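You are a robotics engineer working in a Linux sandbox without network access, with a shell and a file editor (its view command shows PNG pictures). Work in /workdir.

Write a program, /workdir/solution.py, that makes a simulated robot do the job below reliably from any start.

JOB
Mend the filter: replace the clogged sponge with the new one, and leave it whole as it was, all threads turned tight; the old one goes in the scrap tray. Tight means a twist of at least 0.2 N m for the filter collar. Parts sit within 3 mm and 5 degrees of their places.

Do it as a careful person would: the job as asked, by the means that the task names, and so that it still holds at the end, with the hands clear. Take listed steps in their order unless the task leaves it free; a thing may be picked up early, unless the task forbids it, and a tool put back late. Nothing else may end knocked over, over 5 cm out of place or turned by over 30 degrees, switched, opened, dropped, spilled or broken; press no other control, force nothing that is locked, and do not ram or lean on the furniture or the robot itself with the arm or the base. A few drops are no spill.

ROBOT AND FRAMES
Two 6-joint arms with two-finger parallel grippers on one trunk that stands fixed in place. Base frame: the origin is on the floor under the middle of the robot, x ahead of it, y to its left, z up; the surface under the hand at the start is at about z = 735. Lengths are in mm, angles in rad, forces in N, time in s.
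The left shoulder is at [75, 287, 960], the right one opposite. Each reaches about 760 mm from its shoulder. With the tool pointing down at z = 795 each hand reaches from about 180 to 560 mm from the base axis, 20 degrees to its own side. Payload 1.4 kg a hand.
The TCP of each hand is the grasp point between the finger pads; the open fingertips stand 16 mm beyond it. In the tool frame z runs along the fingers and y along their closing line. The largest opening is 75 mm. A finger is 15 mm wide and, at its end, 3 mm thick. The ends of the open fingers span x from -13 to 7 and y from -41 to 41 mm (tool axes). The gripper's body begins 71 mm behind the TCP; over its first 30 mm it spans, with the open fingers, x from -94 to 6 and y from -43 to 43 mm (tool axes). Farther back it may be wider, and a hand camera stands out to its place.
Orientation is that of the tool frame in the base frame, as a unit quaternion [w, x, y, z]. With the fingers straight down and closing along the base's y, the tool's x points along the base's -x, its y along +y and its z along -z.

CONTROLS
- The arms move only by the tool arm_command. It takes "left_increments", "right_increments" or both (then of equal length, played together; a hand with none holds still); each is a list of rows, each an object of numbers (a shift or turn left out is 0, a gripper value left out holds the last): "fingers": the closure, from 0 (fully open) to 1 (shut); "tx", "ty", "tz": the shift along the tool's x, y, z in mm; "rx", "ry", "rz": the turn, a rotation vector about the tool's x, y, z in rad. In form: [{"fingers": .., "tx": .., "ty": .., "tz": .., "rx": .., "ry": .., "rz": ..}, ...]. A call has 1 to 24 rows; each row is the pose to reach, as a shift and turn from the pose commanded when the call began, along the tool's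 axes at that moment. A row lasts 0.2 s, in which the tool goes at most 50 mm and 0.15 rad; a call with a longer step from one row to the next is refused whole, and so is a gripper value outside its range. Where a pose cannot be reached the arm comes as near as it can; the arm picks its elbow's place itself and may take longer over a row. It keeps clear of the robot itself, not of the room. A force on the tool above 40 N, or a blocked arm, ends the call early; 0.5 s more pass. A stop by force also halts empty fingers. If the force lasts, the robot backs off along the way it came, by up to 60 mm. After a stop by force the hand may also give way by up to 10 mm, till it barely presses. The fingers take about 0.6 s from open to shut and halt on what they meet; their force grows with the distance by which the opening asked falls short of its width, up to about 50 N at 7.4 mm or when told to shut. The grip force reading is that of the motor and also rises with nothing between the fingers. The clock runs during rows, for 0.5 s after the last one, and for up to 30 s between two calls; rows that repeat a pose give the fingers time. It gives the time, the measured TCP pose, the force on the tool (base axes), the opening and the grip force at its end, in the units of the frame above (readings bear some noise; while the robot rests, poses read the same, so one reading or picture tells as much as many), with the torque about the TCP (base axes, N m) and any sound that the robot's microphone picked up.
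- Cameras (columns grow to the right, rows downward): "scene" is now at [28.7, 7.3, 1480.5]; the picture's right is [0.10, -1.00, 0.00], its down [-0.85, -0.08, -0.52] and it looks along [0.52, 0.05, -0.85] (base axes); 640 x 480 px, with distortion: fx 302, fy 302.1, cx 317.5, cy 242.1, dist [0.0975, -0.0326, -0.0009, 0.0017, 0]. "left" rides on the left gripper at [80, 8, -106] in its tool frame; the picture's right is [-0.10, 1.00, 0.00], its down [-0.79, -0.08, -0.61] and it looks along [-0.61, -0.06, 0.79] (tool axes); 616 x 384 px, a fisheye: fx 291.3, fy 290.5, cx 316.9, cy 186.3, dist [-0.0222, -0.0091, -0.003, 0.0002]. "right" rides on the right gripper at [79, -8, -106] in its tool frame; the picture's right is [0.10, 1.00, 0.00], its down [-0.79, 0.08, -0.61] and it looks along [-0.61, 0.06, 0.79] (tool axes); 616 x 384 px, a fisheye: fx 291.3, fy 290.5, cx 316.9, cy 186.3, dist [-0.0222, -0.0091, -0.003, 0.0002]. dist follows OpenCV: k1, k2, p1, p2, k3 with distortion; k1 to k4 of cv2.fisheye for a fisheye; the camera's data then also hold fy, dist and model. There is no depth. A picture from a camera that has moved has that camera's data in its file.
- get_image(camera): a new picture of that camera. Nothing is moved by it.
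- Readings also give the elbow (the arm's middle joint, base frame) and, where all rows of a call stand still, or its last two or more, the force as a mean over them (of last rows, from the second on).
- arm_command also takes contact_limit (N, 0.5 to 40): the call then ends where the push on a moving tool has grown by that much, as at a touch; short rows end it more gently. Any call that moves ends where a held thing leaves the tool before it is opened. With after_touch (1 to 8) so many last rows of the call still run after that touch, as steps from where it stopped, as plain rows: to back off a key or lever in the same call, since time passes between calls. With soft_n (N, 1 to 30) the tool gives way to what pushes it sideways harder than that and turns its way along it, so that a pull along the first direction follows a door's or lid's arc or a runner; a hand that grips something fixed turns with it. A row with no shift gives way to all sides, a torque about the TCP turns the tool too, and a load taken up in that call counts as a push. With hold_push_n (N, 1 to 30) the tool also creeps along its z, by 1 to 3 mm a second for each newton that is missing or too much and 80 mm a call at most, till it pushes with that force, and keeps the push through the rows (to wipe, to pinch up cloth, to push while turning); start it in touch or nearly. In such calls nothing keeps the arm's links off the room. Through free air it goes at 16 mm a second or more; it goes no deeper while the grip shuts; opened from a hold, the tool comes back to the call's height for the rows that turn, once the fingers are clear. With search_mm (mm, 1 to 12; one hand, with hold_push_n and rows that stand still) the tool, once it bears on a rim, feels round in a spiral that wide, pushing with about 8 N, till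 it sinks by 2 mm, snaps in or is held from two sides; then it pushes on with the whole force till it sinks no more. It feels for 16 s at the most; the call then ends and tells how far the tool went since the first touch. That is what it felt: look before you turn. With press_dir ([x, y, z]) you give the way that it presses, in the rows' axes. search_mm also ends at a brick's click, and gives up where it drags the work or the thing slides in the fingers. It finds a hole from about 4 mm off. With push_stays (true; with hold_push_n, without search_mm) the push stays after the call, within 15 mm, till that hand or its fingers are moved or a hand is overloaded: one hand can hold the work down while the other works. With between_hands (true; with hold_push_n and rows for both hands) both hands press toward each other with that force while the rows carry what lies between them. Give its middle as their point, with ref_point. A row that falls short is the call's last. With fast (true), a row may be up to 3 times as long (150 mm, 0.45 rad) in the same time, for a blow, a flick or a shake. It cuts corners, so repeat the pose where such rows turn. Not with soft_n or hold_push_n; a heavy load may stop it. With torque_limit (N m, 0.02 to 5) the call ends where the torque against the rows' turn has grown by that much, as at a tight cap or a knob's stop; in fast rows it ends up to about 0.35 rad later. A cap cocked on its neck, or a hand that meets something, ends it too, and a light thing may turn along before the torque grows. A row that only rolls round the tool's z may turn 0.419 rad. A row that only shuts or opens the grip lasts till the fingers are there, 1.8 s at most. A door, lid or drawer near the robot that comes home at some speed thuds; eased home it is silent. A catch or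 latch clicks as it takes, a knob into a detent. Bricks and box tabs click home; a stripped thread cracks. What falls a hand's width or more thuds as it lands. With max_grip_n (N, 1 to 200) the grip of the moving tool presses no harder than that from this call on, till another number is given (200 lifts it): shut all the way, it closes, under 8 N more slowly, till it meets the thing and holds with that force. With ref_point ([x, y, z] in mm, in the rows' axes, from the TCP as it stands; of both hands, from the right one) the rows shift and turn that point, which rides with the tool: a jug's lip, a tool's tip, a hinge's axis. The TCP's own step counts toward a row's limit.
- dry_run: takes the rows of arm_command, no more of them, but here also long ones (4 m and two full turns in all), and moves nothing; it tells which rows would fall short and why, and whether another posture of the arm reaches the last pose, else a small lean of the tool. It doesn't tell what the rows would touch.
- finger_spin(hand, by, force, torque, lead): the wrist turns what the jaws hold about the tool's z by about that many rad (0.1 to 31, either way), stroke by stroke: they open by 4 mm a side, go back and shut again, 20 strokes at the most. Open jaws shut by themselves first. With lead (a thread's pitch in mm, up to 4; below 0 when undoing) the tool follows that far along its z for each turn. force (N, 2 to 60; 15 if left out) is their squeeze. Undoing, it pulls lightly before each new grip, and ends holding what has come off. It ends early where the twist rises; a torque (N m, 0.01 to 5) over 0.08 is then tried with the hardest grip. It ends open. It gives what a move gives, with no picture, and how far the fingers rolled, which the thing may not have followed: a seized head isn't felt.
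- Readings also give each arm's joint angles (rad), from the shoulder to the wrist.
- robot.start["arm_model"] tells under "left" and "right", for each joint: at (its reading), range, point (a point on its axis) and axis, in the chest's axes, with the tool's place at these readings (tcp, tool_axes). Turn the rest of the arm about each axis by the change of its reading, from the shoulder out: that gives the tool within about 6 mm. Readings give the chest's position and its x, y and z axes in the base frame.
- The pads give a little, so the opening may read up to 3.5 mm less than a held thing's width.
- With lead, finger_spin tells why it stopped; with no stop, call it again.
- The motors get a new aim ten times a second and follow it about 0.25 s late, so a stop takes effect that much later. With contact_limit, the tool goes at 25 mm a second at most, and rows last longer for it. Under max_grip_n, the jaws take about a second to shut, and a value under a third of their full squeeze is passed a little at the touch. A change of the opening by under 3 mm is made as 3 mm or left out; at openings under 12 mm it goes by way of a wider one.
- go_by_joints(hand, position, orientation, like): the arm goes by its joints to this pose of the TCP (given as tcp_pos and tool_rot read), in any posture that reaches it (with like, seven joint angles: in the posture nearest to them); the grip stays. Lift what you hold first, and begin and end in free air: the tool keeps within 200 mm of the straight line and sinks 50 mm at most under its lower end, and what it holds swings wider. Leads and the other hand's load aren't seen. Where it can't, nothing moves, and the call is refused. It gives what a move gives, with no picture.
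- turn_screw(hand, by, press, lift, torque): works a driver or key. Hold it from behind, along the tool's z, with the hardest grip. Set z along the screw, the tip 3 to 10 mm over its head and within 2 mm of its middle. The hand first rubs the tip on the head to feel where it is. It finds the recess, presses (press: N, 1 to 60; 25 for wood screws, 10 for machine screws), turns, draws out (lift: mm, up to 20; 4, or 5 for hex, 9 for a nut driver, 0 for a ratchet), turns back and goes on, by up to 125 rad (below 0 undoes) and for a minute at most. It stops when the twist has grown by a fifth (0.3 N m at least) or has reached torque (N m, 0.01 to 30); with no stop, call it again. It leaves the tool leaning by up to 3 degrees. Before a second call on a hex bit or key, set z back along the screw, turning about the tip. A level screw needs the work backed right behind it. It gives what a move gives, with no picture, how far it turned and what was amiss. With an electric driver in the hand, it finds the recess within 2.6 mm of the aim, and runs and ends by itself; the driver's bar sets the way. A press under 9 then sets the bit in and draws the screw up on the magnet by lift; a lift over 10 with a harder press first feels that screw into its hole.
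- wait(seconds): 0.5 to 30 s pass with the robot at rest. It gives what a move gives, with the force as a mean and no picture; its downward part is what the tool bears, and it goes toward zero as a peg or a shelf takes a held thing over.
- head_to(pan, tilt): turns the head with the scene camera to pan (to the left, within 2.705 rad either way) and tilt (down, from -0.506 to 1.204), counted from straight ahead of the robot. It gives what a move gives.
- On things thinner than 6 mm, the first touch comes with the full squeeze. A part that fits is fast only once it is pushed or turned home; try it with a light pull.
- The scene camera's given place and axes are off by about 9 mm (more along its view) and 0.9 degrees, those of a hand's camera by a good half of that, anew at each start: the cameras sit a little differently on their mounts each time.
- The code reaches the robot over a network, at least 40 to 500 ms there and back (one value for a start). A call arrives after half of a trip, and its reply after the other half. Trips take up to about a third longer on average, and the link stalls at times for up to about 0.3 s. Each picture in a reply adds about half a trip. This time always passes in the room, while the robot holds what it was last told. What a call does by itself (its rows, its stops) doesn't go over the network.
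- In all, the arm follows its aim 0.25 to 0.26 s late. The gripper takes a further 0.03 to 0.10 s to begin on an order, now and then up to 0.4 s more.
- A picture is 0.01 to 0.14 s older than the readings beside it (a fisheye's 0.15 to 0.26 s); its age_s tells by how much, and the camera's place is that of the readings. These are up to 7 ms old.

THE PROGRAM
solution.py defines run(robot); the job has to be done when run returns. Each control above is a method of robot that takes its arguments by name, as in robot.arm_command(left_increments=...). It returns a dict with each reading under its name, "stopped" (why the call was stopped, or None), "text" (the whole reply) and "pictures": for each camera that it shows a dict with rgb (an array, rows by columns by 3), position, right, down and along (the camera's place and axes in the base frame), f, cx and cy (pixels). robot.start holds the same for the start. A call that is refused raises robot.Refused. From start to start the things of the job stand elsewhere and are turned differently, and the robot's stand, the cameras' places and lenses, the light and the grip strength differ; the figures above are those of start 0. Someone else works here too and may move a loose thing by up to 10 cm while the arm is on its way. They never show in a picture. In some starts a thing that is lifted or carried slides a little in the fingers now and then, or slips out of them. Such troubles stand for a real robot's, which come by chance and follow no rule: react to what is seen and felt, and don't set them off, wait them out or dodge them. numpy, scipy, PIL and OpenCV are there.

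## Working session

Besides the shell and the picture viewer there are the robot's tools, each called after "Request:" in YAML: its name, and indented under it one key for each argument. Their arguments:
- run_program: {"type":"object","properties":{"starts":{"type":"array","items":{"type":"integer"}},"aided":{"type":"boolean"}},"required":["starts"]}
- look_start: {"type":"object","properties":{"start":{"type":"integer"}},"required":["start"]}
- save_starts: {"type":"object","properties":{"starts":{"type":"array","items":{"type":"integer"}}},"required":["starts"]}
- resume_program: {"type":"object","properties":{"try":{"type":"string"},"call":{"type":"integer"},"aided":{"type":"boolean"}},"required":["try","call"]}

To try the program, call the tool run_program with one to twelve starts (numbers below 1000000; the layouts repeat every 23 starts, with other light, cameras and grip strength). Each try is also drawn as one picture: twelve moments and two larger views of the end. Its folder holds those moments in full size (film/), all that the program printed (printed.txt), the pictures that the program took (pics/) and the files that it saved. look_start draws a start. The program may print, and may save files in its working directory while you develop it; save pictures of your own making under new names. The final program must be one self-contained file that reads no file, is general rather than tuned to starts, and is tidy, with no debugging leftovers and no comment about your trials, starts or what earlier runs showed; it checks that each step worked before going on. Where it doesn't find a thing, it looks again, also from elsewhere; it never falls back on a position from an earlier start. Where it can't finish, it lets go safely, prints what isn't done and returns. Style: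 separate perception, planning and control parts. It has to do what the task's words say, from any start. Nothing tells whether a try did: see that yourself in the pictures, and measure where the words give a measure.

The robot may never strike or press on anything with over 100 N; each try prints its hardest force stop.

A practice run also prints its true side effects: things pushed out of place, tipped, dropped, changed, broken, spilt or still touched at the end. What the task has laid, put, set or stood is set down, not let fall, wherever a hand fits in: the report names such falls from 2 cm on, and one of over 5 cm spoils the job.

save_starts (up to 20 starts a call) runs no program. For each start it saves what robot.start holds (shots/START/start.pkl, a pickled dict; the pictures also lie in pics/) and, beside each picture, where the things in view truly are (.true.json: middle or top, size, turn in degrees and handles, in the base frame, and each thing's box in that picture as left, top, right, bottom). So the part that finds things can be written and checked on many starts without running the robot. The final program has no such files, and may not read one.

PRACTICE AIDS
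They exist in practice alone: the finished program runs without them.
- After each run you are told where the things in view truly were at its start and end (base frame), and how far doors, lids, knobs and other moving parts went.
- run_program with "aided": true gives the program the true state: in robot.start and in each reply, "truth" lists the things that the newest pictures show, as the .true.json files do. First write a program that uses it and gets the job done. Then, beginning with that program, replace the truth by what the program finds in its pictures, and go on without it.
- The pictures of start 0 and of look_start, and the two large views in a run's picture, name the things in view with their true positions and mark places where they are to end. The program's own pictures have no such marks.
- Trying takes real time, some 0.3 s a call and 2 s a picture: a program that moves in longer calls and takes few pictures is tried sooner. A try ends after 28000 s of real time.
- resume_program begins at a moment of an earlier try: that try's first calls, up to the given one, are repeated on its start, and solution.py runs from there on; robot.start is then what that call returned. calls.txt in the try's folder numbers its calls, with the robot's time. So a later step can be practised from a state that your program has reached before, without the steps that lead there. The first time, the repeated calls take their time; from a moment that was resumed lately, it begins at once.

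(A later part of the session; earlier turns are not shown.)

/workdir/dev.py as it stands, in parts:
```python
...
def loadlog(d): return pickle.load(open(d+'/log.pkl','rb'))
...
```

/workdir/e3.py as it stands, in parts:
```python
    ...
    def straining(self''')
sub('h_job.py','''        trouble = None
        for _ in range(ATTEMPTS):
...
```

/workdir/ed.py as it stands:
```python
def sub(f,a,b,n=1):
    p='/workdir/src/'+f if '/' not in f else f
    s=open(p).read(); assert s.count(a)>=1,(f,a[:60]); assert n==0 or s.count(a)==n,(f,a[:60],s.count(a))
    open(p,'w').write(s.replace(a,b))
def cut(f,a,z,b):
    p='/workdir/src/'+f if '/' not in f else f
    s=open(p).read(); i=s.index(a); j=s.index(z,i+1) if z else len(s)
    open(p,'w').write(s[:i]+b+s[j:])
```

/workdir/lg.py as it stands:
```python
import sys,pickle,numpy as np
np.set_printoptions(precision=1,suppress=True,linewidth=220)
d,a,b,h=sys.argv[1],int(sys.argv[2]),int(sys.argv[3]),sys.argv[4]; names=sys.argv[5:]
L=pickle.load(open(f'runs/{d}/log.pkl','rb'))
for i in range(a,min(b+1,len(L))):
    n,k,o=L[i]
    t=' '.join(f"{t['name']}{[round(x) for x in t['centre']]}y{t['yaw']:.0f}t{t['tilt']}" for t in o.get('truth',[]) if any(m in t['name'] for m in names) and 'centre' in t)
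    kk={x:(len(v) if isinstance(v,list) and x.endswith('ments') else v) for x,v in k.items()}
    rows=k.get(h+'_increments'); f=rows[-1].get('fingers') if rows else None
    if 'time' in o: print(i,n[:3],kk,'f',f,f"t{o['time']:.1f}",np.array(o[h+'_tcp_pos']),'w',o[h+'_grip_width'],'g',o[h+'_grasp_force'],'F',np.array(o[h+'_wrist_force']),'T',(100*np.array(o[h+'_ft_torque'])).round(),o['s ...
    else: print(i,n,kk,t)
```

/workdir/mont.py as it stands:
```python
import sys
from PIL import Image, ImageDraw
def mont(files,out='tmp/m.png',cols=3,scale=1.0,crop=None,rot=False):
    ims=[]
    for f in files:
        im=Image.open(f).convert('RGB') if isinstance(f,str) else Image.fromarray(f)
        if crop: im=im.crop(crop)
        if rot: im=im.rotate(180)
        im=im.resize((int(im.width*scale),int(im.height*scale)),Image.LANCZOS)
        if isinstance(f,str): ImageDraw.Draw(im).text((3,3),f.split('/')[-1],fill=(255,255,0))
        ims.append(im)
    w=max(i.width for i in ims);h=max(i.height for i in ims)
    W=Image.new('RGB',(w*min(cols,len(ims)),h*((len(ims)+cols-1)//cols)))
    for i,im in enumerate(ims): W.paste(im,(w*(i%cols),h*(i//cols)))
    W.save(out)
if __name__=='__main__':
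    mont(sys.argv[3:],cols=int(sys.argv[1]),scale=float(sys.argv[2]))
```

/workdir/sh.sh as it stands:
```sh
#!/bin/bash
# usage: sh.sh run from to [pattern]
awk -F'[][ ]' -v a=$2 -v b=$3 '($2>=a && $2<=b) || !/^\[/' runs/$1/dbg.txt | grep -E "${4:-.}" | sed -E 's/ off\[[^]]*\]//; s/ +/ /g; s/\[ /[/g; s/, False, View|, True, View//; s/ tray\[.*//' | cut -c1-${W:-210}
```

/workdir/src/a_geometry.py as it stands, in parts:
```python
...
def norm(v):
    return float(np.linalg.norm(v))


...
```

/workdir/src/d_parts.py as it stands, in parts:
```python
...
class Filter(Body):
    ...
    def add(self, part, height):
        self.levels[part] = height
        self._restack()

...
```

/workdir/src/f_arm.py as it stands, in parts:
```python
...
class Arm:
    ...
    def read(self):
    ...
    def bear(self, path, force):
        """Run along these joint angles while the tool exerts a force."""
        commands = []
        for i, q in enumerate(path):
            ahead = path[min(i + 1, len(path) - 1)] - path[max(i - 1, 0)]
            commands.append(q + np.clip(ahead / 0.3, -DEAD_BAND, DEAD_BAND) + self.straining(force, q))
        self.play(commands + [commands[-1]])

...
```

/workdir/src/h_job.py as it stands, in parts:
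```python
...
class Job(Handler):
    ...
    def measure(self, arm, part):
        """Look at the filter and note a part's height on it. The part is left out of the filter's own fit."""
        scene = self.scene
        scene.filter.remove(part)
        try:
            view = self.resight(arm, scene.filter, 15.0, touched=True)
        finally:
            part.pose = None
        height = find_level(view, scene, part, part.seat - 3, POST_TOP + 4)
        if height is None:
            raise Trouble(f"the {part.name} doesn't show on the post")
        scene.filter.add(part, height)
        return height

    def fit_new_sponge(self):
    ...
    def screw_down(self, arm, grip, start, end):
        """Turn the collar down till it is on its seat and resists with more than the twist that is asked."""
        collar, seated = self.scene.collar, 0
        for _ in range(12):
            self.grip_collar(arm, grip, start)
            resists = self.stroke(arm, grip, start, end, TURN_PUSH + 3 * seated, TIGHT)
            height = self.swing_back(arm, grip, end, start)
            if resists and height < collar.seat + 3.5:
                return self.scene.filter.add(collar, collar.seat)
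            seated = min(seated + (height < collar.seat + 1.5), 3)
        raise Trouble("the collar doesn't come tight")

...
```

```bash
cd /workdir && ./py lg.py 025_start107 269 273 left | cut -c1-150; echo; ./py lg.py 025_start111 53 58 left | cut -c1-150;  W=210 ./sh.sh 025_start111 30 46 'press_foot|settle|tug' ; echo;  W=200 ./sh.sh 025_start114 225 340 'bear|level' | sed -E 's/bear\(list, //; s/ tube\[.*//' | cut -c1-150; ./py mont.py 2 0.9 runs/025_start107/im_268.jpg runs/025_start111/im_052.jpg
```

```text
269 arm {'left_increments': 8} f None t618.0 [364.9  92.1 848.9] w 59.9 g 0.0 F [-0.7  2.2 -0.3] T [-6.  8. -4.]  
270 arm {'left_increments': 2, 'max_grip_n': 200.0} f 1.0 t619.7 [365.   91.7 848.8] w 54.8 g 59.9 F [ 0.2  0.5 -0.2] T [-13.   3.   2.]  
271 arm {'left_increments': 2} f None t620.9 [365.   91.6 848.9] w 54.8 g 59.9 F [ 0.5  2.  -1.6] T [-13.  16.  -4.]  
272 arm {'left_increments': 2, 'max_grip_n': 200.0} f 0.002666666666666706 t622.2 [365.   91.6 848.9] w 74.8 g 0.0 F [-0.5  1.5 -0.3] T [-3. -6. -6.] 
273 arm {'left_increments': 8} f None t624.6 [367.   90.9 895.9] w 74.8 g 0.1 F [ 0.4  0.2 -0.8] T [-1. -1.  1.]  

53 arm {'right_increments': 2, 'max_grip_n': 200.0} f None t108.6 [433.8  26.5 772.6] w 0.0 g 37.0 F [-1.2  0.  17.1] T [-4.  2. -1.]  
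54 arm {'right_increments': 12, 'left_increments': 12} f None t111.7 [433.3  26.2 772.8] w 0.0 g 36.6 F [-0.4 -0.2 16.8] T [-13.   6.  -7.]  
55 arm {'right_increments': 3} f None t112.9 [433.3  26.2 772.7] w 0.0 g 36.8 F [-0.2 -0.6 15.8] T [-14.   9.  -3.]  
56 arm {'left_increments': 3} f None t114.1 [434.8  24.7 775.6] w 0.0 g 36.4 F [-3.   1.7  3.3] T [  5. -11.  -2.]  
57 arm {'left_increments': 6} f None t116.0 [427.7  50.8 773.4] w 0.0 g 36.6 F [ 0.7  0.3 -2.4] T [ 3. -7.  3.]  
58 arm {'right_increments': 4} f None t117.4 [427.8  50.7 773.5] w 0.0 g 37.4 F [-0.4 -1.1 -2.5] T [ 1. -1.  6.]  
[32 67s] = tug(list) (left, [1.6 53. 23.1]/[-1.1 -36. ], [433.6 -15.8 852.1]/[0. 0.], [-3.5 0. 72. ]/[16.9 0. ])
[32 67s] press_foot(left, [1.6 53. 23.1]/[-1.1 -36. ])
[38 82s] = settle([435.3 39.3 787.5]/[-1.1 -36. ], 1.50) err [-0.1 1. 0.6] 0.005
[42 89s] = settle([431.4 17.7 769.9]/[-1.1 -36. ], 1.50, 3.00) err [4.1 0.6 7.7] 0.011
[43 90s] = press_foot l [435.1 21.1 774.8] F[-1.1 0.1 17.7] T[-5 5 3] w0.0 g36.5 foot[428,-15,805]y-85t0 new[507,-145,769]y133t0 collar[428,-15,842]y-85t0 tube[428,-15,895]y-85t0 clogged[428,-15,809]y-85t0

[226 583s] level collar 96.18 m0.77 q0.72 [0.1 -0.1 96.2] foot[407,-54,805]y-60t0 collar[407,-54,848]y20t0
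[231 597s] = [-0. -0. -18.]) r [403.6 -58.7 856.6] F[1.5 0. 17.1] T[19 -30 11] w44.6 g58.7 foot[407,-54,805]y-60t0 collar[407,-54,847]y-29t0
[232 600s] = [-0. -0. -18.]) r [401.9 -56.9 856.3] F[-0.9 -0.8 15.9] T[7 -13 13] w44.6 g58.2 foot[407,-54,805]y-60t0 collar[407,-54,847]y-79t0
[233 603s] = [-0. -0. -18.]) r [401.4 -55.1 855.7] F[-1.9 -3.6 16.9] T[23 -13 10] w44.6 g57.5 foot[407,-54,805]y-60t0 collar[407,-54,846]y-129t0
[234 606s] = [-0. -0. -18.]) r [402.5 -53.6 854.6] F[-3.1 -4.4 17.4] T[2 -4 8] w44.6 g58.4 foot[407,-54,805]y-60t0 collar[407,-54,846]y-178t0
[240 620s] level collar 94.77 m0.76 q0.69 [0.6 -0.2 94.8] foot[407,-54,805]y-60t0 collar[407,-54,846]y-179t0
[243 628s] = [-0. -0. -18.]) r [403.4 -58.8 852.3] F[2.3 0.9 17.4] T[17 -45 18] w43.2 g58.6 foot[406,-55,805]y-60t0 collar[406,-55,846]y132t0
[244 632s] = [-0. -0. -18.]) r [401.8 -57.2 851.8] F[-0.6 -1.1 15.4] T[3 -21 14] w43.2 g58.8 foot[406,-55,805]y-60t0 collar[406,-55,845]y82t0
[245 635s] = [-0. -0. -18.]) r [401.5 -56.1 851.6] F[-2.9 -3.4 16.6] T[24 -21 10] w43.2 g58.8 foot[406,-55,805]y-60t0 collar[406,-55,845]y31t0
[246 638s] = [-0. -0. -18.]) r [402. -54.8 850.7] F[-3.1 -2.6 15.6] T[13 -7 12] w43.2 g58.8 foot[406,-55,805]y-60t0 collar[406,-55,844]y-19t0
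[252 652s] level collar 92.33 m0.75 q0.75 [-1. 0.1 92.3] foot[407,-55,805]y-60t0 collar[407,-55,844]y-18t0
[257 666s] = [-0. -0. -18.]) r [403.9 -59.5 855.5] F[2.1 1.3 18.3] T[10 -43 15] w43.2 g59.1 foot[407,-54,805]y-60t0 collar[407,-54,844]y-77t0
[258 669s] = [-0. -0. -18.]) r [401.2 -57.9 854.9] F[0.3 -0.6 16.1] T[-2 -8 8] w43.2 g58.8 foot[407,-54,805]y-60t0 collar[407,-54,843]y-127t0
[259 672s] = [-0. -0. -18.]) r [400.6 -55.5 854.5] F[-3.2 -3.1 18.3] T[21 -6 4] w43.2 g58.3 foot[407,-54,805]y-60t0 collar[407,-54,843]y-178t0
[260 675s] = [-0. -0. -18.]) r [401.7 -52.8 853.5] F[-4.5 -2.9 16.3] T[21 -18 6] w43.2 g59.0 foot[407,-54,805]y-60t0 collar[407,-54,843]y131t0
[266 689s] level collar 89.95 m0.76 q0.68 [-1.2 0.4 89.9] foot[407,-54,805]y-60t0 collar[407,-54,843]y131t0
[269 697s] = [-0. -0. -21.]) r [402.7 -59.6 851.3] F[1.7 0.8 20.6] T[13 -36 15] w44.6 g58.4 foot[407,-55,805]y-61t0 collar[407,-55,842]y81t0
[270 700s] = [-0. -0. -21.]) r [401.5 -58. 851.6] F[1.4 0.4 19.4] T[-15 -18 15] w44.6 g59.3 foot[407,-55,805]y-61t0 collar[407,-55,842]y30t0
[271 703s] = [-0. -0. -21.]) r [399.9 -55.2 851.4] F[-1.2 -1.8 21.7] T[7 -4 8] w43.6 g53.1 foot[408,-54,805]y-62t0 collar[408,-54,841]y-28t0
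[272 706s] = [-0. -0. -21.]) r [402.2 -52. 850.9] F[-3.8 -2.5 20.6] T[10 -12 9] w43.2 g52.2 foot[408,-54,805]y-62t0 collar[408,-54,841]y-79t0
[278 720s] level collar 90.03 m0.74 q0.70 [-1.3 -0.4 90. ] foot[408,-54,805]y-62t0 collar[408,-54,842]y-80t0
[281 729s] = [-0. -0. -24.]) r [402.1 -63.3 852.1] F[2. 0.7 23.6] T[28 -35 19] w38.0 g58.7 foot[407,-52,805]y-69t0 collar[407,-52,840]y-135t0
[282 731s] TROUBLE in bear : stopped in row 6 (right hand): the force on the tool passed its limit at 40 N (the readings are from after the stop); the
[291 750s] level collar 90.41 m0.76 q0.73 [-0.3 -0.4 90.4] foot[407,-54,805]y-69t0 collar[407,-54,842]y-155t0
[296 764s] = [-0. -0. -18.]) r [404.7 -57.8 851.3] F[4.1 1.2 16.8] T[11 1 51] w43.2 g58.5 foot[405,-52,805]y-108t0 collar[405,-52,840]y162t0
[297 767s] = [-0. -0. -18.]) r [405.5 -54.9 851.2] F[1. -0.7 15.6] T[1 -7 44] w43.2 g58.0 foot[408,-51,805]y-158t0 collar[408,-51,840]y112t0
[303 784s] level collar 89.58 m0.75 q0.71 [-1.4 0.4 89.6] foot[408,-51,805]y-159t0 collar[408,-51,842]y112t0
[334 858s] = [-0. -0. -8.]) r [409.4 -56.6 925.8] F[0. 0.6 7.2] T[-4 1 -1] w19.8 g56.6 foot[408,-52,805]y-159t0 collar[408,-52,842]y112t0
[335 860s] = [-0. -0. -14.]) r [408.8 -56.8 924.7] F[4. 1.4 14.9] T[-3 -1 -6] w19.8 g56.3 foot[408,-52,805]y-159t0 collar[408,-52,842]y112t0
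[336 861s] = [-0. -0. -20.]) r [408.7 -57. 923.4] F[0.5 0.4 18.8] T[-20 5 2] w19.8 g56.8 foot[408,-52,805]y-159t0 collar[408,-52,842]y112t0
```

```bash
cd /workdir && ./py - <<'E'
from ed import *
sub('h_job.py','''        scene.filter.add(part, height)
        return height
''','''        scene.filter.add(part, max(height, part.seat))
        return height
''')
sub('h_job.py','TURN_PUSH + 3 * seated','TURN_PUSH + 2 * seated')
E
cat > an21.py <<'E'
import re,sys,glob,numpy as np
for d in sorted(sum((glob.glob(a) for a in sys.argv[1:]),[])):
    t=open(d+'/dbg.txt').read()
    if 'screw_down' not in t: continue
    t=t[t.index('screw_down'):]; t=t[:t.index('fit_tube')] if 'fit_tube' in t else t
    R=[(int(m[1]),m[2],m[3]) for m in re.finditer(r'= bear.*T\[\s*-?\d+\s+-?\d+\s+(-?\d+)\] w\S+ g\S+ ?(?:foot\S+y(-?\d+)t\S+ collar\S+y(-?\d+))?',t)]
    free=[r[0] for r in R[:8]]
    print(d[5:],'free %d..%d'%(min(free),max(free)),'last',' '.join(f'{a}'+(f'({b},{(int(c)-int(b))%360})' if b else '') for a,b,c in R[-5:]))
E
./py an21.py 'runs/025*' 'runs/024*'
```

```text
024_start70 free 10..14 last 7(-76,166) 13(-76,119) 15(-76,70) 50(-87,34) 41(-111,34)
024_start72 free 7..14 last 15(-52,171) 12(-52,120) 41(-82,101) 51(-118,101) 50(-168,101)
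024_start77 free 6..17 last 4(-80,30) 12(-80,340) 15(-79,291) 55(-103,268) 54(-153,268)
024_start79 free 9..16 last 13(-75,199) 13(-75,142) 14(-76,92) 50(-81,49) 49(-131,48)
024_start80 free 11..15 last 14(-173,46) 12(-173,356) 11(-178,306) 51(157,282) 50(107,282)
024_start83 free 9..16 last 10(-112,206) 11(-111,145) 14(-112,96) 49(-122,58) 41(-172,57)
024_start85 free 9..14 last 12(-106,117) 12(-106,67) 45(-148,61) 58(166,60) 53(115,61)
024_start87 free 10..15 last 16(-70,355) 14(-70,331) 13(-71,284) 54(-92,258) 60(-140,258)
024_start89 free 6..17 last 6(-52,180) 17(-54,125) 16(-54,76) 51(-85,61) 50(-109,60)
025_start101 free 7..16 last 11(-79,42) 13(-79,351) 10(-79,301) 38(-102,278) 56(-140,278)
025_start104 free 6..15 last 13(-127,63) 12(-127,13) 16(-124,327) 56(-145,300) 60(165,300)
025_start105 free 8..17 last 12(-71,41) 13(-71,351) 15(-79,302) 53(-103,279) 53(-153,278)
025_start107 free 8..14 last 12(-114,122) 13(-114,73) 45(-146,56) 48(178,55) 39(136,55)
025_start109 free 4..15 last 11(-106,133) 5(-106,83) 40(-133,61) 51(179,61) 51(129,61)
025_start111 free 6..18 last 11(-73,208) 12(-74,160) 10(-75,111) 45(-78,65) 42(-128,64)
025_start113 free 8..15 last 11(-73,15) 6(-73,325) 14(-82,277) 49(-106,253) 47(-156,253)
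025_start114 free 8..15 last 8(-62,34) 9(-62,343) 19(-69,294) 51(-108,270) 44(-158,270)
025_start96 free 8..13 last 15(-79,27) 9(-80,337) 9(-80,289) 51(-104,265) 53(-154,265)
025_start98 free 10..15 last 15(-67,111) 16(-67,98) 13(-68,52) 44(-72,10) 50(-120,10)
025_start99 free 6..14 last 10(-45,79) 7(-45,28) 46(-88,23) 51(-147,23) 51(163,22)
```

```bash
cd /workdir && cat build.py && ./py build.py @025_start97:fit_new_sponge
```

```text
"""build.py final | dev [extra.py ...] [@run:step]"""
import glob,sys,pickle,zlib,base64
src=''.join(open(f).read() for f in sorted(glob.glob('/workdir/src/[a-y]_*.py')))
mode=sys.argv[1] if len(sys.argv)>1 else 'dev'
if mode!='final':
    src+='\n\n'+open('/workdir/harness.py').read()
    for extra in sys.argv[2:]:
        if extra[0]=='@':
            run,step=extra[1:].split(':'); n,blob=pickle.load(open(f'/workdir/runs/{run}/snaps.pkl','rb'))[step]
            src+=f'\nSNAP=({step!r},{n},{base64.b64encode(zlib.compress(blob))!r})\n'; print('resume',run,'call',n)
        else: src+='\n'+open(extra).read()
open('/workdir/solution.py','w').write(src)
print(mode,len(src.split('\n')),'lines')
@025_start97:fit_new_sponge 2501 lines
```

```bash
cd /workdir && ./py build.py dev @025_start97:fit_new_sponge
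```

```text
resume 025_start97 call 164
dev 2503 lines
```

Request:
resume_program:
  try: "025_start97"
  call: 164
  aided: true

```text
start 97: the program ran to its end; ended at 775 s after 203 calls; force stops 0; side effects: none; picture: runs/026_start97/film.png
truly, at the start (base frame, mm): filter foot middle [237.0, -197.0, 805.0], turned -156.0 degrees; filter collar middle [237.0, -197.0, 842.0], turned -156.0 degrees; lift tube middle [237.0, -197.0, 895.0], turned -156.0 degrees; clogged sponge middle [237.0, -197.0, 809.0], turned -156.0 degrees; airlift scrap top [453.0, -172.0, 748.0], turned -135.0 degrees; filter work board middle [361.0, -335.0, 739.0], turned -135.0 degrees; filter leaflet middle [474.0, -447.0, 877.0], turned -135.0 degrees; scrap tray middle [453.0, -172.0, 755.0], turned -135.0 degrees
truly, at the end (base frame, mm): filter foot middle [239.0, -194.0, 805.0], turned 70.0 degrees; new sponge middle [240.0, -195.0, 809.0], turned -6.0 degrees; filter collar middle [239.0, -194.0, 842.0], turned 120.0 degrees; lift tube middle [239.0, -194.0, 895.0], turned -110.0 degrees; clogged sponge middle [454.0, -173.0, 773.0], turned 171.0 degrees; airlift scrap top [453.0, -172.0, 748.0], turned -135.0 degrees; filter leaflet middle [474.0, -447.0, 877.0], turned -135.0 degrees; filter work board middle [361.0, -335.0, 739.0], turned -135.0 degrees; scrap tray middle [453.0, -172.0, 755.0], turned -135.0 degrees
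truly, parts that move: red gift box front wall turns from 90 (shut) to 0 (open) degrees: 0 at the start, 0 to 0 on the way, 0 at the end; red gift box right front ear turns from 90 (shut) to 0 (open) degrees: -0 at the start, -0 to -0 on the way, -0 at the end; red gift box left front ear turns from 90 (shut) to 0 (open) degrees: -0 at the start, -0 to -0 on the way, -0 at the end
```

```bash
cd /workdir; W=200 ./sh.sh 026_start97 164 200 'TROUBLE|held new|take|clasp|sight.*new|TEXT|transfer' | head -20; grep -c TROUBLE runs/026_start97/dbg.txt
```

```text
[169 362s] = transfer(new sponge, (0.25, 0.40, 0.10, 0.55, -0.05, 0.70, -0.20, 0.85, -0.32)) (right, [-3.5 0. 36. ]/[-11.4 -0. ])
[173 374s] = sight(right, new sponge, 135.00) ok Body([169.2 -462. 745. ]/[-0.4 0.3] m0.85 q0.84) -> [168.7 -461.5 744.6] sh[2. -5.5] new[169,-448,769]y60t0
[173 374s] = transfer(new sponge, (0.25, 0.40, 0.10, 0.55, -0.05, 0.70, -0.20, 0.85, -0.32)) (right, [-3.5 0. 36. ]/[-11.4 -0. ])
[173 374s] take(right, new sponge, [-3.5 0. 36. ]/[-11.4 -0. ])
[175 380s] = sight(right, new sponge, 24.00) ok Body([165.5 -460.3 743.1]/[1.7 0.8] m0.75 q0.76) -> [168.7 -461.5 743.4] sh[4.2 -7.6] new[169,-448,769]y60t0
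[180 389s] = sight(right, new sponge, 6.00) ok Body([169.8 -462.2 741.5]/[0.2 -0.2] m0.27 q0.44) -> [169.5 -461.5 742.2] sh[4.2 -7.6] new[169,-448,769]y60t0
[183 394s] = sight(right, new sponge, 6.00) ok Body([169.7 -462.2 741.3]/[-0.3 -0.4] m0.25 q0.45) -> [169. -461.6 742. ] sh[4.2 -7.6] new[169,-448,769]y60t0
[184 396s] TEXT ['stopped in row 2 (right hand): the held thing left the tool; the commanded pose is now the measured one']
[184 396s] = clasp(right, new sponge) r [166.7 -457.4 779.6] F[0.1 0.7 1.2] T[-1 7 -5] w53.5 g1.1
[187 402s] held new sponge w 53.1 q0.83 [0.8 -0.7 2.3]/[-6.3 2. ] rel[-64. -293.5 82.7] true[-63. -280. 83.] new[178,-478,827]y57t6
[190 410s] held new sponge w 53.1 q0.84 [-0.5 -0.7 0.2]/[0.6 1.9] rel[0. 6.9 172.4] true[-2. 5. 173.] new[239,-193,917]y166t2
[194 417s] held new sponge w 53.1 q0.84 [0. -0.7 -0. ]/[0. 1.9] rel[-1.9 -1.3 151. ] true[-4. -3. 152.] new[237,-201,896]y165t2
[198 425s] held new sponge w 53.1 q0.84 [-0. -0.7 0.1]/[-0. 1.9] rel[0.1 -0.5 153.8] true[-2. -2. 154.] new[239,-200,898]y165t3
[200 430s] held new sponge w 53.1 q0.83 [1.5 -0.3 -0.1]/[-3.7 1.5] rel[-0.7 0.1 120.2] true[-3. -2. 121.] new[238,-200,865]y164t5
0
```

```bash
cd /workdir && cat > an22.py <<'E'
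from dev import *
n=0
for d in sorted(glob.glob('runs/0[12]*')):
    try: L=loadlog(d)
    except Exception: continue
    seen={}; last={}; n+=1; near={}
    for i,(c,k,o) in enumerate(L):
        last.update(o)
        if 'left_tcp_pos' not in last: continue
        for name,(p,j) in seen.items():
            near[name]=min(near.get(name,1e9),*(norm(np.array(last[h+'_tcp_pos'])-p) for h in ('left','right')))
        if c not in ('get_image','start'): continue
        for t in o.get('truth',[]):
            if 'centre' not in t: continue
            p=np.array(t['centre'],float)
            if t['name'] in seen and norm(p-seen[t['name']][0])>12 and near[t['name']]>135: print(d,t['name'],seen[t['name']],'->',p,i,round(near[t['name']]))
            seen[t['name']]=(p,i); near[t['name']]=min(norm(np.array(last[h+'_tcp_pos'])-p) for h in ('left','right'))
print(n)
E
./py an22.py | cut -c1-200 | tail -20
```

```text
runs/019_start18 scrap tray (array([558., 224., 755.]), 138) -> [571. 251. 755.] 140 189
runs/021_start57 lantern post (array([329., -39., 505.]), 480) -> [293. -74. 505.] 480 325
74
```

```bash
cd /workdir && ls && wc -l src/*.py && cat build.py && cat src/a_geometry.py src/b_vision.py
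```

```text
__pycache__
an1.py
an10.py
an11.py
an12.py
an13.py
an14.py
an15.py
an2.py
an20.py
an21.py
an22.py
an3.py
an4.py
an5.py
an6.py
an7.py
an8.py
an9.py
build.py
cal2.py
cal_held.py
dev.py
devlib.py
e1.py
e2.py
e3.py
ed.py
exp1.py
expbase.py
harness.py
held_data.py
kin.py
lg.py
mock.py
mont.py
old
pics
py
runs
sh.sh
shapefit.py
shots
solution.py
src
start0
t_held.py
t_level.py
t_loose.py
t_sp.py
t_survey.py
t_tray.py
tmp
v1.py
v2.py
x1.py
x_probe.py
z.py
   153 src/a_geometry.py
   347 src/b_vision.py
    90 src/c_gripper.py
   263 src/d_parts.py
   427 src/e_planning.py
   285 src/f_arm.py
   357 src/g_handling.py
   459 src/h_job.py
  2381 total
"""build.py final | dev [extra.py ...] [@run:step]"""
import glob,sys,pickle,zlib,base64
src=''.join(open(f).read() for f in sorted(glob.glob('/workdir/src/[a-y]_*.py')))
mode=sys.argv[1] if len(sys.argv)>1 else 'dev'
if mode!='final':
    src+='\n\n'+open('/workdir/harness.py').read()
    for extra in sys.argv[2:]:
        if extra[0]=='@':
            run,step=extra[1:].split(':'); n,blob=pickle.load(open(f'/workdir/runs/{run}/snaps.pkl','rb'))[step]
            src+=f'\nSNAP=({step!r},{n},{base64.b64encode(zlib.compress(blob))!r})\n'; print('resume',run,'call',n)
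        else: src+='\n'+open(extra).read()
open('/workdir/solution.py','w').write(src)
print(mode,len(src.split('\n')),'lines')
"""Mends the aquarium filter: swaps its clogged sponge for the new one and puts it together again."""

import itertools
import re
from contextlib import suppress

import cv2
import numpy as np
from scipy.ndimage import gaussian_filter1d, uniform_filter1d
from scipy.spatial import ConvexHull
from scipy.spatial.distance import cdist
from scipy.spatial.transform import Rotation

# =============================================================================
# Geometry
# =============================================================================

UP = np.array([0.0, 0.0, 1.0])


def unit(v):
    v = np.asarray(v, float)
    return v / (np.linalg.norm(v, axis=-1, keepdims=True) + 1e-12)


def norm(v):
    return float(np.linalg.norm(v))


def turn(vector):
    return cv2.Rodrigues(np.array(vector, float))[0]


def rotvec(matrix):
    return Rotation.from_matrix(matrix).as_rotvec()


def angle_between(a, b):
    return float(np.arctan2(norm(np.cross(a, b)), np.dot(a, b)))


def swing(a, b):
    """The smallest rotation that takes direction a to direction b."""
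    return turn(unit(np.cross(a, b)) * angle_between(a, b))


def heading(yaw):
    return np.array([np.cos(yaw), np.sin(yaw), 0.0])


def bearing(v):
    return float(np.arctan2(v[1], v[0]))


def level(v):
    """The horizontal part of v."""
    return np.asarray(v, float) * (1, 1, 0)


def plane_grid(half_x, half_y, step):
    x, y = np.meshgrid(*(np.arange(-(half // step), half // step + 1) for half in (half_x, half_y)))
    return step * np.column_stack([x.ravel(), y.ravel(), np.zeros(x.size)])


class Pose:
    """A rigid frame: origin p, and axes as the columns of R."""

    def __init__(self, p=(0.0, 0.0, 0.0), R=None):
        self.p = np.array(p, float)
        self.R = np.eye(3) if R is None else np.array(R, float)

    @staticmethod
    def along(p, axis):
        return Pose(p, swing(UP, unit(axis)))

    @staticmethod
    def upright(p, yaw=0.0):
        return Pose(p, turn(UP * yaw))

    @property
    def axis(self):
        return self.R[:, 2]

    @property
    def standing(self):
        return self.axis[2] > 0.9

    def __mul__(self, other):
        return Pose(self.p + self.R @ other.p, self.R @ other.R)

    def inverse(self):
        return Pose(-self.R.T @ self.p, self.R.T)

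    def apply(self, points):
        return np.asarray(points, float) @ self.R.T + self.p

    def local(self, points):
        return (np.asarray(points, float) - self.p) @ self.R

    def shifted(self, offset):
        return Pose(self.p + offset, self.R)

    def raised(self, height):
        """The frame moved along its own z."""
        return self.shifted(self.axis * height)

    def turned(self, rotation, about):
        return Pose(about + rotation @ (self.p - about), rotation @ self.R)

    def laid_on(self, other):
        """The frame moved onto another one's origin and z axis, with as little spin as can be."""
        return Pose(other.p, swing(self.axis, other.axis) @ self.R)

    def toward(self, other, share):
        return Pose(self.p + share * (other.p - self.p), self.R @ turn(share * rotvec(self.R.T @ other.R)))

    def gap(self, other):
        """Distance (mm) and angle (rad) to another pose."""
        return norm(other.p - self.p), norm(rotvec(self.R.T @ other.R))


def box_distance(local, half):
    """Distance from points to a box round the origin; below zero inside it."""
    out = np.abs(local) - half
    return np.linalg.norm(np.maximum(out, 0), axis=1) + np.minimum(out.max(axis=1), 0)


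class Box:
    """A solid that can hide things from a camera and be in an arm's way."""

    def __init__(self, pose, half):
        self.pose, self.half = pose, np.array(half, float)

    def hits(self, origin, rays):
        start, local = self.pose.local(origin), rays @ self.pose.R + 1e-9
        ends = np.array([(side * self.half - start) / local for side in (-1, 1)])
        enter, leave = ends.min(axis=0).max(axis=1), ends.max(axis=0).min(axis=1)
        return np.where((enter <= leave) & (enter > 0), enter, np.inf), None

    def distance(self, points):
        return box_distance(self.pose.local(points), self.half)


class Spheres:
    """Spheres (x, y, z, radius) that can hide things from a camera."""

    def __init__(self, spheres):
        self.centres, self.radii = spheres[:, :3], spheres[:, 3]

    def hits(self, origin, rays):
        along = rays @ (self.centres - origin).T
        aside = ((self.centres - origin) ** 2).sum(axis=1) - along ** 2
        return np.where((aside < self.radii ** 2) & (along > 0), along, np.inf).min(axis=1), None


# =============================================================================
# Perception: pictures, colours and outline fitting
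# =============================================================================

# Mean and spread of (red/green, blue/green, brightness) in logs, after balancing on the work board.
COLOURS = {
    "board": ((0.18, -0.32, -0.05), (0.04, 0.07, 0.25)),
    "green": ((-0.70, -0.45, -0.55), (0.30, 0.20, 0.45)),
    "blue": ((-0.56, 0.37, -0.45), (0.28, 0.15, 0.50)),
    "brown": ((0.19, -0.45, -0.85), (0.07, 0.14, 0.35)),
    "dark": ((0.02, -0.03, -1.05), (0.08, 0.10, 0.45)),
    "pale": ((-0.02, -0.09, -0.08), (0.055, 0.065, 0.35)),
}
CLUTTER = 0.04  # likelihood of a pixel being none of these
# Before balancing, the board's warmth (red less blue), tint (red and blue against green) and brightness are within this.
BOARD_TONE, BOARD_SPREAD = np.array([0.56, -0.14, 4.85]), np.array([0.22, 0.12, 0.55])
TONE_AXES = np.array([(1, 1, 0), (-1, 1, 0), (0, 0, 1)])
PROBE_DEPTH = 4.5  # colours are compared this far inside and outside an outline


class View:
    """A picture with its camera: projection both ways and per-pixel colour classes."""

    def __init__(self, picture, pose=None, gripper=None, floor=None):
        self.rgb = np.asarray(picture["rgb"]).astype(np.float32)
        self.height, self.width = self.rgb.shape[:2]
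        self.focal = np.array([picture["f"], picture.get("fy", picture["f"])], float)
        self.centre = np.array([picture["cx"], picture["cy"]], float)
        self.dist = np.asarray(picture.get("dist", np.zeros(5)), float)
        self.fisheye = picture.get("model") == "fisheye"
        axes = np.column_stack([picture["right"], picture["down"], picture["along"]])
        self.pose = pose or Pose(picture["position"], axes)
        self.gripper = gripper
        self._balance(floor)
        self._shares = self._clear = None

    def _balance(self, floor):
        """Set all colours off against the board's, which is read at these points on it if enough of them show."""
        logs = np.log(cv2.GaussianBlur(self.rgb, (0, 0), 0.7) + 8.0)
        tone = np.dstack([logs[..., 0] - logs[..., 1], logs[..., 2] - logs[..., 1], logs[..., 1]])
        sample, board = tone[::3, ::3].reshape(-1, 3), BOARD_TONE @ np.linalg.inv(TONE_AXES)
        on_floor = [] if floor is None else [self.sample(tone, self.project(floor)[None])[0]]
        for tones in on_floor + [sample]:
            likely = (np.abs(tones @ TONE_AXES - BOARD_TONE) < BOARD_SPREAD).all(axis=1)
            if likely.sum() > 40:
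                board = np.median(tones[likely], axis=0)
                break
        for _ in range(6):
            near = (np.abs(sample - board) < (0.08, 0.09, 0.6)).all(axis=1)
            if near.sum() < 150:
                break
            board = np.median(sample[near], axis=0)
        self.tone = (tone - board + (0.18, -0.32, 0.0)).astype(np.float32)
        self.colour = (self.rgb / np.exp(board[2])).astype(np.float32)

    def share(self, name):
        """Per pixel, the probability that it shows this colour."""
        if self._shares is None:
            likely = {key: np.exp(-0.5 * (((self.tone - np.float32(mean)) / np.float32(spread)) ** 2).sum(axis=2))
                      for key, (mean, spread) in COLOURS.items()}
            total = sum(likely.values()) + CLUTTER
            self._shares = {key: (value / total).astype(np.float32) for key, value in likely.items()}
        return self._shares[name]

    def free_of(self, solids):
        """Per pixel, 0 on these solids and on the lens's border, and else 1."""
        grid = np.stack(np.meshgrid(np.arange(1.5, self.width, 4), np.arange(1.5, self.height, 4)), axis=-1)
        free, rays = self.shows(grid, 0.0), self.rays(grid.reshape(-1, 2))
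        for solid in solids:
            free &= np.isinf(solid.hits(self.pose.p, rays)[0]).reshape(free.shape)
        return cv2.resize(free.astype(np.float32), (self.width, self.height))

    def clear(self):
        """Per pixel, 1 where it shows the room and not the gripper."""
        if self._clear is None:
            self._clear = self.free_of([self.gripper] if self.gripper else [])
        return self._clear

    def _bend(self, theta):
        k, t2 = self.dist, theta ** 2
        return theta * (1 + t2 * (k[0] + t2 * (k[1] + t2 * (k[2] + t2 * k[3]))))

    def _distort(self, xy):
        k1, k2, p1, p2, k3 = self.dist
        x, y = xy[..., 0], xy[..., 1]
        r2 = np.minimum(x * x + y * y, 3.0)
        gain = 1 + r2 * (k1 + r2 * (k2 + r2 * k3))
        return np.stack([x * gain + 2 * p1 * x * y + p2 * (r2 + 2 * x * x),
                         y * gain + p1 * (r2 + 2 * y * y) + 2 * p2 * x * y], axis=-1)

    def project(self, points):
        local = self.pose.local(points)
        if self.fisheye:
            radial = np.hypot(local[..., 0], local[..., 1]) + 1e-9
            theta = np.minimum(np.arctan2(radial, local[..., 2]), 1.5)
            flat = local[..., :2] * (self._bend(theta) / radial)[..., None]
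        else:
            flat = self._distort(local[..., :2] / np.maximum(local[..., 2:], 1.0))
        return flat * self.focal + self.centre

    def rays(self, pixels):
        flat = (np.asarray(pixels, float) - self.centre) / self.focal
        if self.fisheye:
            bent = np.linalg.norm(flat, axis=-1) + 1e-9
            theta = bent.copy()
            for _ in range(6):
                theta = np.minimum(theta + bent - self._bend(theta), 1.5)
            local = np.concatenate([flat * (np.sin(theta) / bent)[..., None], np.cos(theta)[..., None]], axis=-1)
        else:
            xy = flat.copy()
            for _ in range(8):
                xy += flat - self._distort(xy)
            local = unit(np.concatenate([xy, np.ones_like(xy[..., :1])], axis=-1))
        return local @ self.pose.R.T

    def open_to(self, points, solids):
        """For each point, whether none of the solids stands before it."""
        depth = np.linalg.norm(points - self.pose.p, axis=1)
        return np.all([depth > 0] + [solid.hits(self.pose.p, unit(points - self.pose.p))[0] > depth
                                     for solid in solids], axis=0)

    def shows(self, pixels, margin=4.0):
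        pixels = np.asarray(pixels)
        inside = ((pixels > margin) & (pixels < (self.width - 1 - margin, self.height - 1 - margin))).all(axis=-1)
        if self.fisheye:
            inside &= np.linalg.norm(pixels - self.centre, axis=-1) < 292 - margin
        return inside

    @staticmethod
    def sample(image, pixels):
        """The image at a table of pixels; zero outside it."""
        pixels = np.clip(pixels, -9, 9999).astype(np.float32)
        return np.concatenate([cv2.remap(image, part[..., 0], part[..., 1], cv2.INTER_LINEAR)
                               for part in np.array_split(pixels, len(pixels) // 30000 + 1)])


class Edges:
    """Edge evidence along the outward normals of a predicted outline.

    An edge counts for more if it has the expected colour inside; one of no known colour counts by its contrast.
    """

    STEP = 0.5

    def __init__(self, view, pixels, normals, colours, reach):
        self.pixels, self.normals = pixels, normals
        pad = 8
        count = int(reach / self.STEP) + pad
        offsets = np.arange(-count, count + 1) * self.STEP
        lines = pixels[:, None] + normals[:, None] * offsets[None, :, None]
        tangents = normals[:, None, ::-1] * (1, -1)
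        profile = sum(view.sample(view.colour, lines + shift * tangents) for shift in (-1.2, 0, 1.2)) / 3
        slope = gaussian_filter1d(profile, 1.3, axis=1, order=1) / self.STEP
        level = uniform_filter1d(profile.mean(axis=2), 11, axis=1) + 0.3
        grey = slope.mean(axis=2, keepdims=True)
        strength = np.sqrt(grey[..., 0] ** 2 + 2.0 * ((slope - grey) ** 2).sum(axis=2)) / level
        own = np.zeros(strength.shape, np.float32)
        for name in set(colours) & set(COLOURS):
            rows = colours == name
            own[rows] = view.sample(view.share(name), lines[rows])
        own = uniform_filter1d(own, 5, axis=1)
        inner, outer = np.roll(own, 5, axis=1), np.roll(own, -5, axis=1)
        inner[~np.isin(colours, list(COLOURS))] = 0.6
        before, after = np.roll(strength, 1, axis=1), np.roll(strength, -1, axis=1)
        peak = (strength >= before) & (strength > after)
        contrast = strength ** 2 / (strength ** 2 + 0.035 ** 2)
        weight = peak * contrast * (0.1 + 0.9 * inner) * (1.0 - 0.9 * outer)
        shift = 0.5 * (before - after) / np.minimum(before - 2 * strength + after, -1e-9)
        weight[:, :pad] = weight[:, -pad:] = 0
        best = np.argsort(-weight, axis=1)[:, :6]
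        self.weight = np.take_along_axis(weight, best, axis=1)
        self.offset = offsets[best] + self.STEP * np.clip(np.take_along_axis(shift, best, axis=1), -1, 1)

    def match(self, pixels, blur):
        """For the outline moved to these pixels: the way to its edges, and the belief in each."""
        at = ((pixels - self.pixels) * self.normals).sum(axis=-1)
        miss = self.offset - at[..., None]
        near = self.weight * np.exp(-0.5 * (miss / blur) ** 2)
        total = near.sum(axis=-1)
        return (near * miss).sum(axis=-1) / (total + 1e-9), total / (total + 0.12)


def cylinder_hits(origin, rays, radius, low, high):
    """Distance along each ray to an upright cylinder round the z axis (inf for a miss)."""
    a = rays[:, 0] ** 2 + rays[:, 1] ** 2 + 1e-12
    b = rays[:, 0] * origin[0] + rays[:, 1] * origin[1]
    root = b * b - a * (origin[0] ** 2 + origin[1] ** 2 - radius ** 2)
    half = np.sqrt(np.maximum(root, 0))
    rise = np.where(np.abs(rays[:, 2]) < 1e-9, 1e-9, rays[:, 2])
    t0, t1 = (low - origin[2]) / rise, (high - origin[2]) / rise
    enter = np.maximum((-b - half) / a, np.minimum(t0, t1))
    leave = np.minimum((-b + half) / a, np.maximum(t0, t1))
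    return np.where((root > 0) & (enter <= leave) & (enter > 0), enter, np.inf)


class Body:
    """A stack of cylinders (radius, bottom, top, colour) on one axis, at a pose; it may be squashed along its y."""

    def __init__(self, shape, pose, squash=1.0):
        self.shape, self.pose = list(shape), pose
        self.scale = np.array([1.0, squash, 1.0])
        self.match = 0.0  # how well its colours were found in a picture
        self.quality = 0.0  # how much of its outline was
        self.seen_height = 0.0  # the mean height of that outline

    @property
    def radius(self):
        return max(radius for radius, _, _, _ in self.shape)

    @property
    def height(self):
        return max(high for _, _, high, _ in self.shape)

    @property
    def middle(self):
        return self.pose.apply(UP * self.height / 2)

    def distance(self, points):
        local = self.pose.local(points)
        radial = np.hypot(local[:, 0], local[:, 1])
        return np.min([box_distance(np.column_stack([radial, local[:, 2] - (low + high) / 2]), (radius, (high - low) / 2))
                       for radius, low, high, _ in self.shape], axis=0)

    def hits(self, origin, rays):
        """Distance to the body along each ray, and the index of the cylinder that is met."""
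        start, local = self.pose.local(origin) / self.scale, rays @ self.pose.R / self.scale
        depths = np.array([cylinder_hits(start, local, r, low, high) for r, low, high, _ in self.shape])
        return depths.min(axis=0), depths.argmin(axis=0)

    def _contours(self, eye, spacing):
        """Rims and flanks as seen from eye: points, tangents, points inside and cylinder indices."""
        found = []
        for index, (radius, low, high, _) in enumerate(self.shape):
            angles = np.linspace(0, 2 * np.pi, max(12, int(2 * np.pi * radius / spacing)), endpoint=False)
            ring = np.column_stack([np.cos(angles), np.sin(angles), 0 * angles])
            facing = (ring[:, :2] * (eye[:2] - radius * ring[:, :2])).sum(axis=1) > 0
            for level, open_face in ((low, eye[2] < low), (high, eye[2] > high)):
                rim = ring[facing != open_face] if high - low > 0.5 else ring[int(level == low)::2]
                points = rim * radius + UP * level
                found.append((points, np.cross(UP, rim), 0.9 * rim * radius + UP * (0.9 * level + 0.05 * (low + high)),
                              np.full(len(rim), index)))
            distance = np.hypot(eye[0], eye[1])
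            if distance > 1.1 * radius and high - low > spacing:
                levels = np.arange(low + spacing / 2, high, spacing)[:, None] * UP
                for side in (-1, 1):
                    flank = radius * heading(np.arctan2(eye[1], eye[0]) + side * np.arccos(radius / distance))
                    found.append((levels + flank, 0 * levels + UP, levels + 0.9 * flank, np.full(len(levels), index)))
        return [np.concatenate(column) for column in zip(*found)]

    def outline(self, view, others=(), masked=True):
        """Visible colour borders: points in the body's frame, their image normals and inner colours."""
        eye = self.pose.local(view.pose.p)
        *vectors, index = self._contours(eye / self.scale, max(1.5, norm(eye) / 110))
        points, tangents, inside = np.array(vectors) * self.scale
        pixels = view.project(self.pose.apply(points))
        normals = unit(view.project(self.pose.apply(points + 0.1 * tangents)) - pixels)[:, ::-1] * (1, -1)
        normals *= np.sign(((pixels - view.project(self.pose.apply(inside))) * normals).sum(axis=1))[:, None]
        colours = np.array([part[3] for part in self.shape])
        depth = np.linalg.norm(points - eye, axis=1)
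        inner_rays, outer_rays = view.rays(pixels - 1.5 * normals), view.rays(pixels + 1.5 * normals)
        inner_depth, inner = self.hits(view.pose.p, inner_rays)
        outer_depth, outer = self.hits(view.pose.p, outer_rays)
        keep = view.shows(pixels) & np.isfinite(inner_depth) & (inner == index)
        keep &= np.isinf(outer_depth) | ((colours[outer] != colours[index]) & (outer_depth > depth - 4))
        gripper = view.gripper if masked else None
        for other in list(others) + ([gripper] if gripper else []):
            for rays in (inner_rays, outer_rays):
                keep &= other.hits(view.pose.p, rays)[0] > depth
        if gripper:
            keep &= (colours[index] != "dark") | np.isinf(gripper.hits(view.pose.p, outer_rays)[0])
        return points[keep], normals[keep], colours[index][keep]

    def seek(self, view, shifts, others=()):
        """Move the body by the one of these shifts that puts it best on its colours in the picture."""
        points, normals, colours = self.outline(view, masked=False)
        self.match = 0.0
        if len(points) < 12 or not len(shifts):
            return self
        thinned = slice(None, None, len(points) // 90 + 1)
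        points, normals, colours = self.pose.apply(points[thinned]), normals[thinned], colours[thinned]
        pixels = view.project(points)
        outward = PROBE_DEPTH * unit(view.rays(pixels + normals) - view.rays(pixels))

        def own_colour(probes, rows):
            found = np.zeros(probes.shape[:2])
            for name in set(colours[rows]):
                columns = colours[rows] == name
                found[:, columns] = view.sample(view.share(name), probes[:, columns])
            return found

        few = slice(None, None, 6)
        rough = view.project((points - outward)[few] + shifts[:, None])
        shifts = shifts[np.argsort(-(own_colour(rough, few) * view.sample(view.clear(), rough)).sum(axis=1))[:900]]
        inner, outer = (view.project(points + side * outward + shifts[:, None]) for side in (-1, 1))
        shown = view.sample(view.clear(), inner) * view.open_to(
            (points - outward + shifts[:, None]).reshape(-1, 3), others).reshape(inner.shape[:2])
        evidence = own_colour(inner, slice(None)) * (1 - 0.9 * own_colour(outer, slice(None)))
        score = (shown * evidence).sum(axis=1) / np.maximum(shown.sum(axis=1), 0.6 * len(points))
        self.pose, self.match = self.pose.shifted(shifts[score.argmax()]), float(score.max())
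        return self

    def snap(self, view, shifts):
        """Move the body by the one of these shifts that puts most of its outline on edges of any colour."""
        points, normals, _ = self.outline(view)
        self.match = 0.0
        if len(points) < 12:
            return self
        thinned = slice(None, None, len(points) // 150 + 1)
        pixels = view.project(self.pose.apply(points[thinned]) + shifts[:, None])
        inner, outer = (view.sample(view.colour, pixels + side * normals[thinned]) for side in (-2.0, 2.0))
        step = ((inner - outer) ** 2).sum(axis=2) / ((inner + outer).mean(axis=2) + 0.3) ** 2
        score = (step / (step + 0.1 ** 2)).mean(axis=1)
        self.pose, self.match = self.pose.shifted(shifts[score.argmax()]), float(score.max())
        return self

    def fit(self, view, slack, lean, others=()):
        """Move the body onto its outline in the picture.

        slack (mm) and lean (rad) tell how well its place and its axis are known beforehand.
        """
        prior = self.pose
        middle = UP * np.mean([part[2] for part in self.shape])
        scale = view.focal[0] / norm(prior.apply(middle) - view.pose.p)
        reach = float(np.clip(2.0 * slack * scale, 5, 40))
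        stiffness = np.diag([slack ** -2] * 3 + [lean ** -2] * 2)
        for blurs in ((reach / 2, reach / 3, reach / 4.5, 2.0), (2.0, 1.5, 1.2), (1.2, 1.0, 0.8)):
            points, normals, colours = self.outline(view, others)
            if len(points) < 12:
                self.quality = 0.0
                return self
            edges = Edges(view, view.project(self.pose.apply(points)), normals, colours, 2 * blurs[0] + 2)
            for blur in np.repeat(blurs, 3):
                placed, pivot = self.pose.apply(points), self.pose.apply(middle)
                pixels = view.project(placed)
                miss, belief = edges.match(pixels, blur)
                pull = np.column_stack([((view.project(placed + 0.1 * e) - pixels) * normals).sum(axis=1) / 0.1
                                        for e in np.eye(3)])
                tilts = self.pose.R[:, :2]
                jacobian = np.hstack([pull, np.cross(placed - pivot, pull) @ tilts])
                weighted = jacobian.T * belief / max(blur, 1.5) ** 2
                off = np.r_[pivot - prior.apply(middle), np.cross(prior.axis, self.pose.axis) @ tilts]
                step = np.linalg.solve(weighted @ jacobian + stiffness, weighted @ miss - stiffness @ off)
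                self.pose = self.pose.turned(turn(tilts @ step[3:]), pivot).shifted(step[:3])
        self.quality, self.seen_height = float(np.sum(belief) / max(len(points), 30)), float(points[:, 2].mean())
        return self
```

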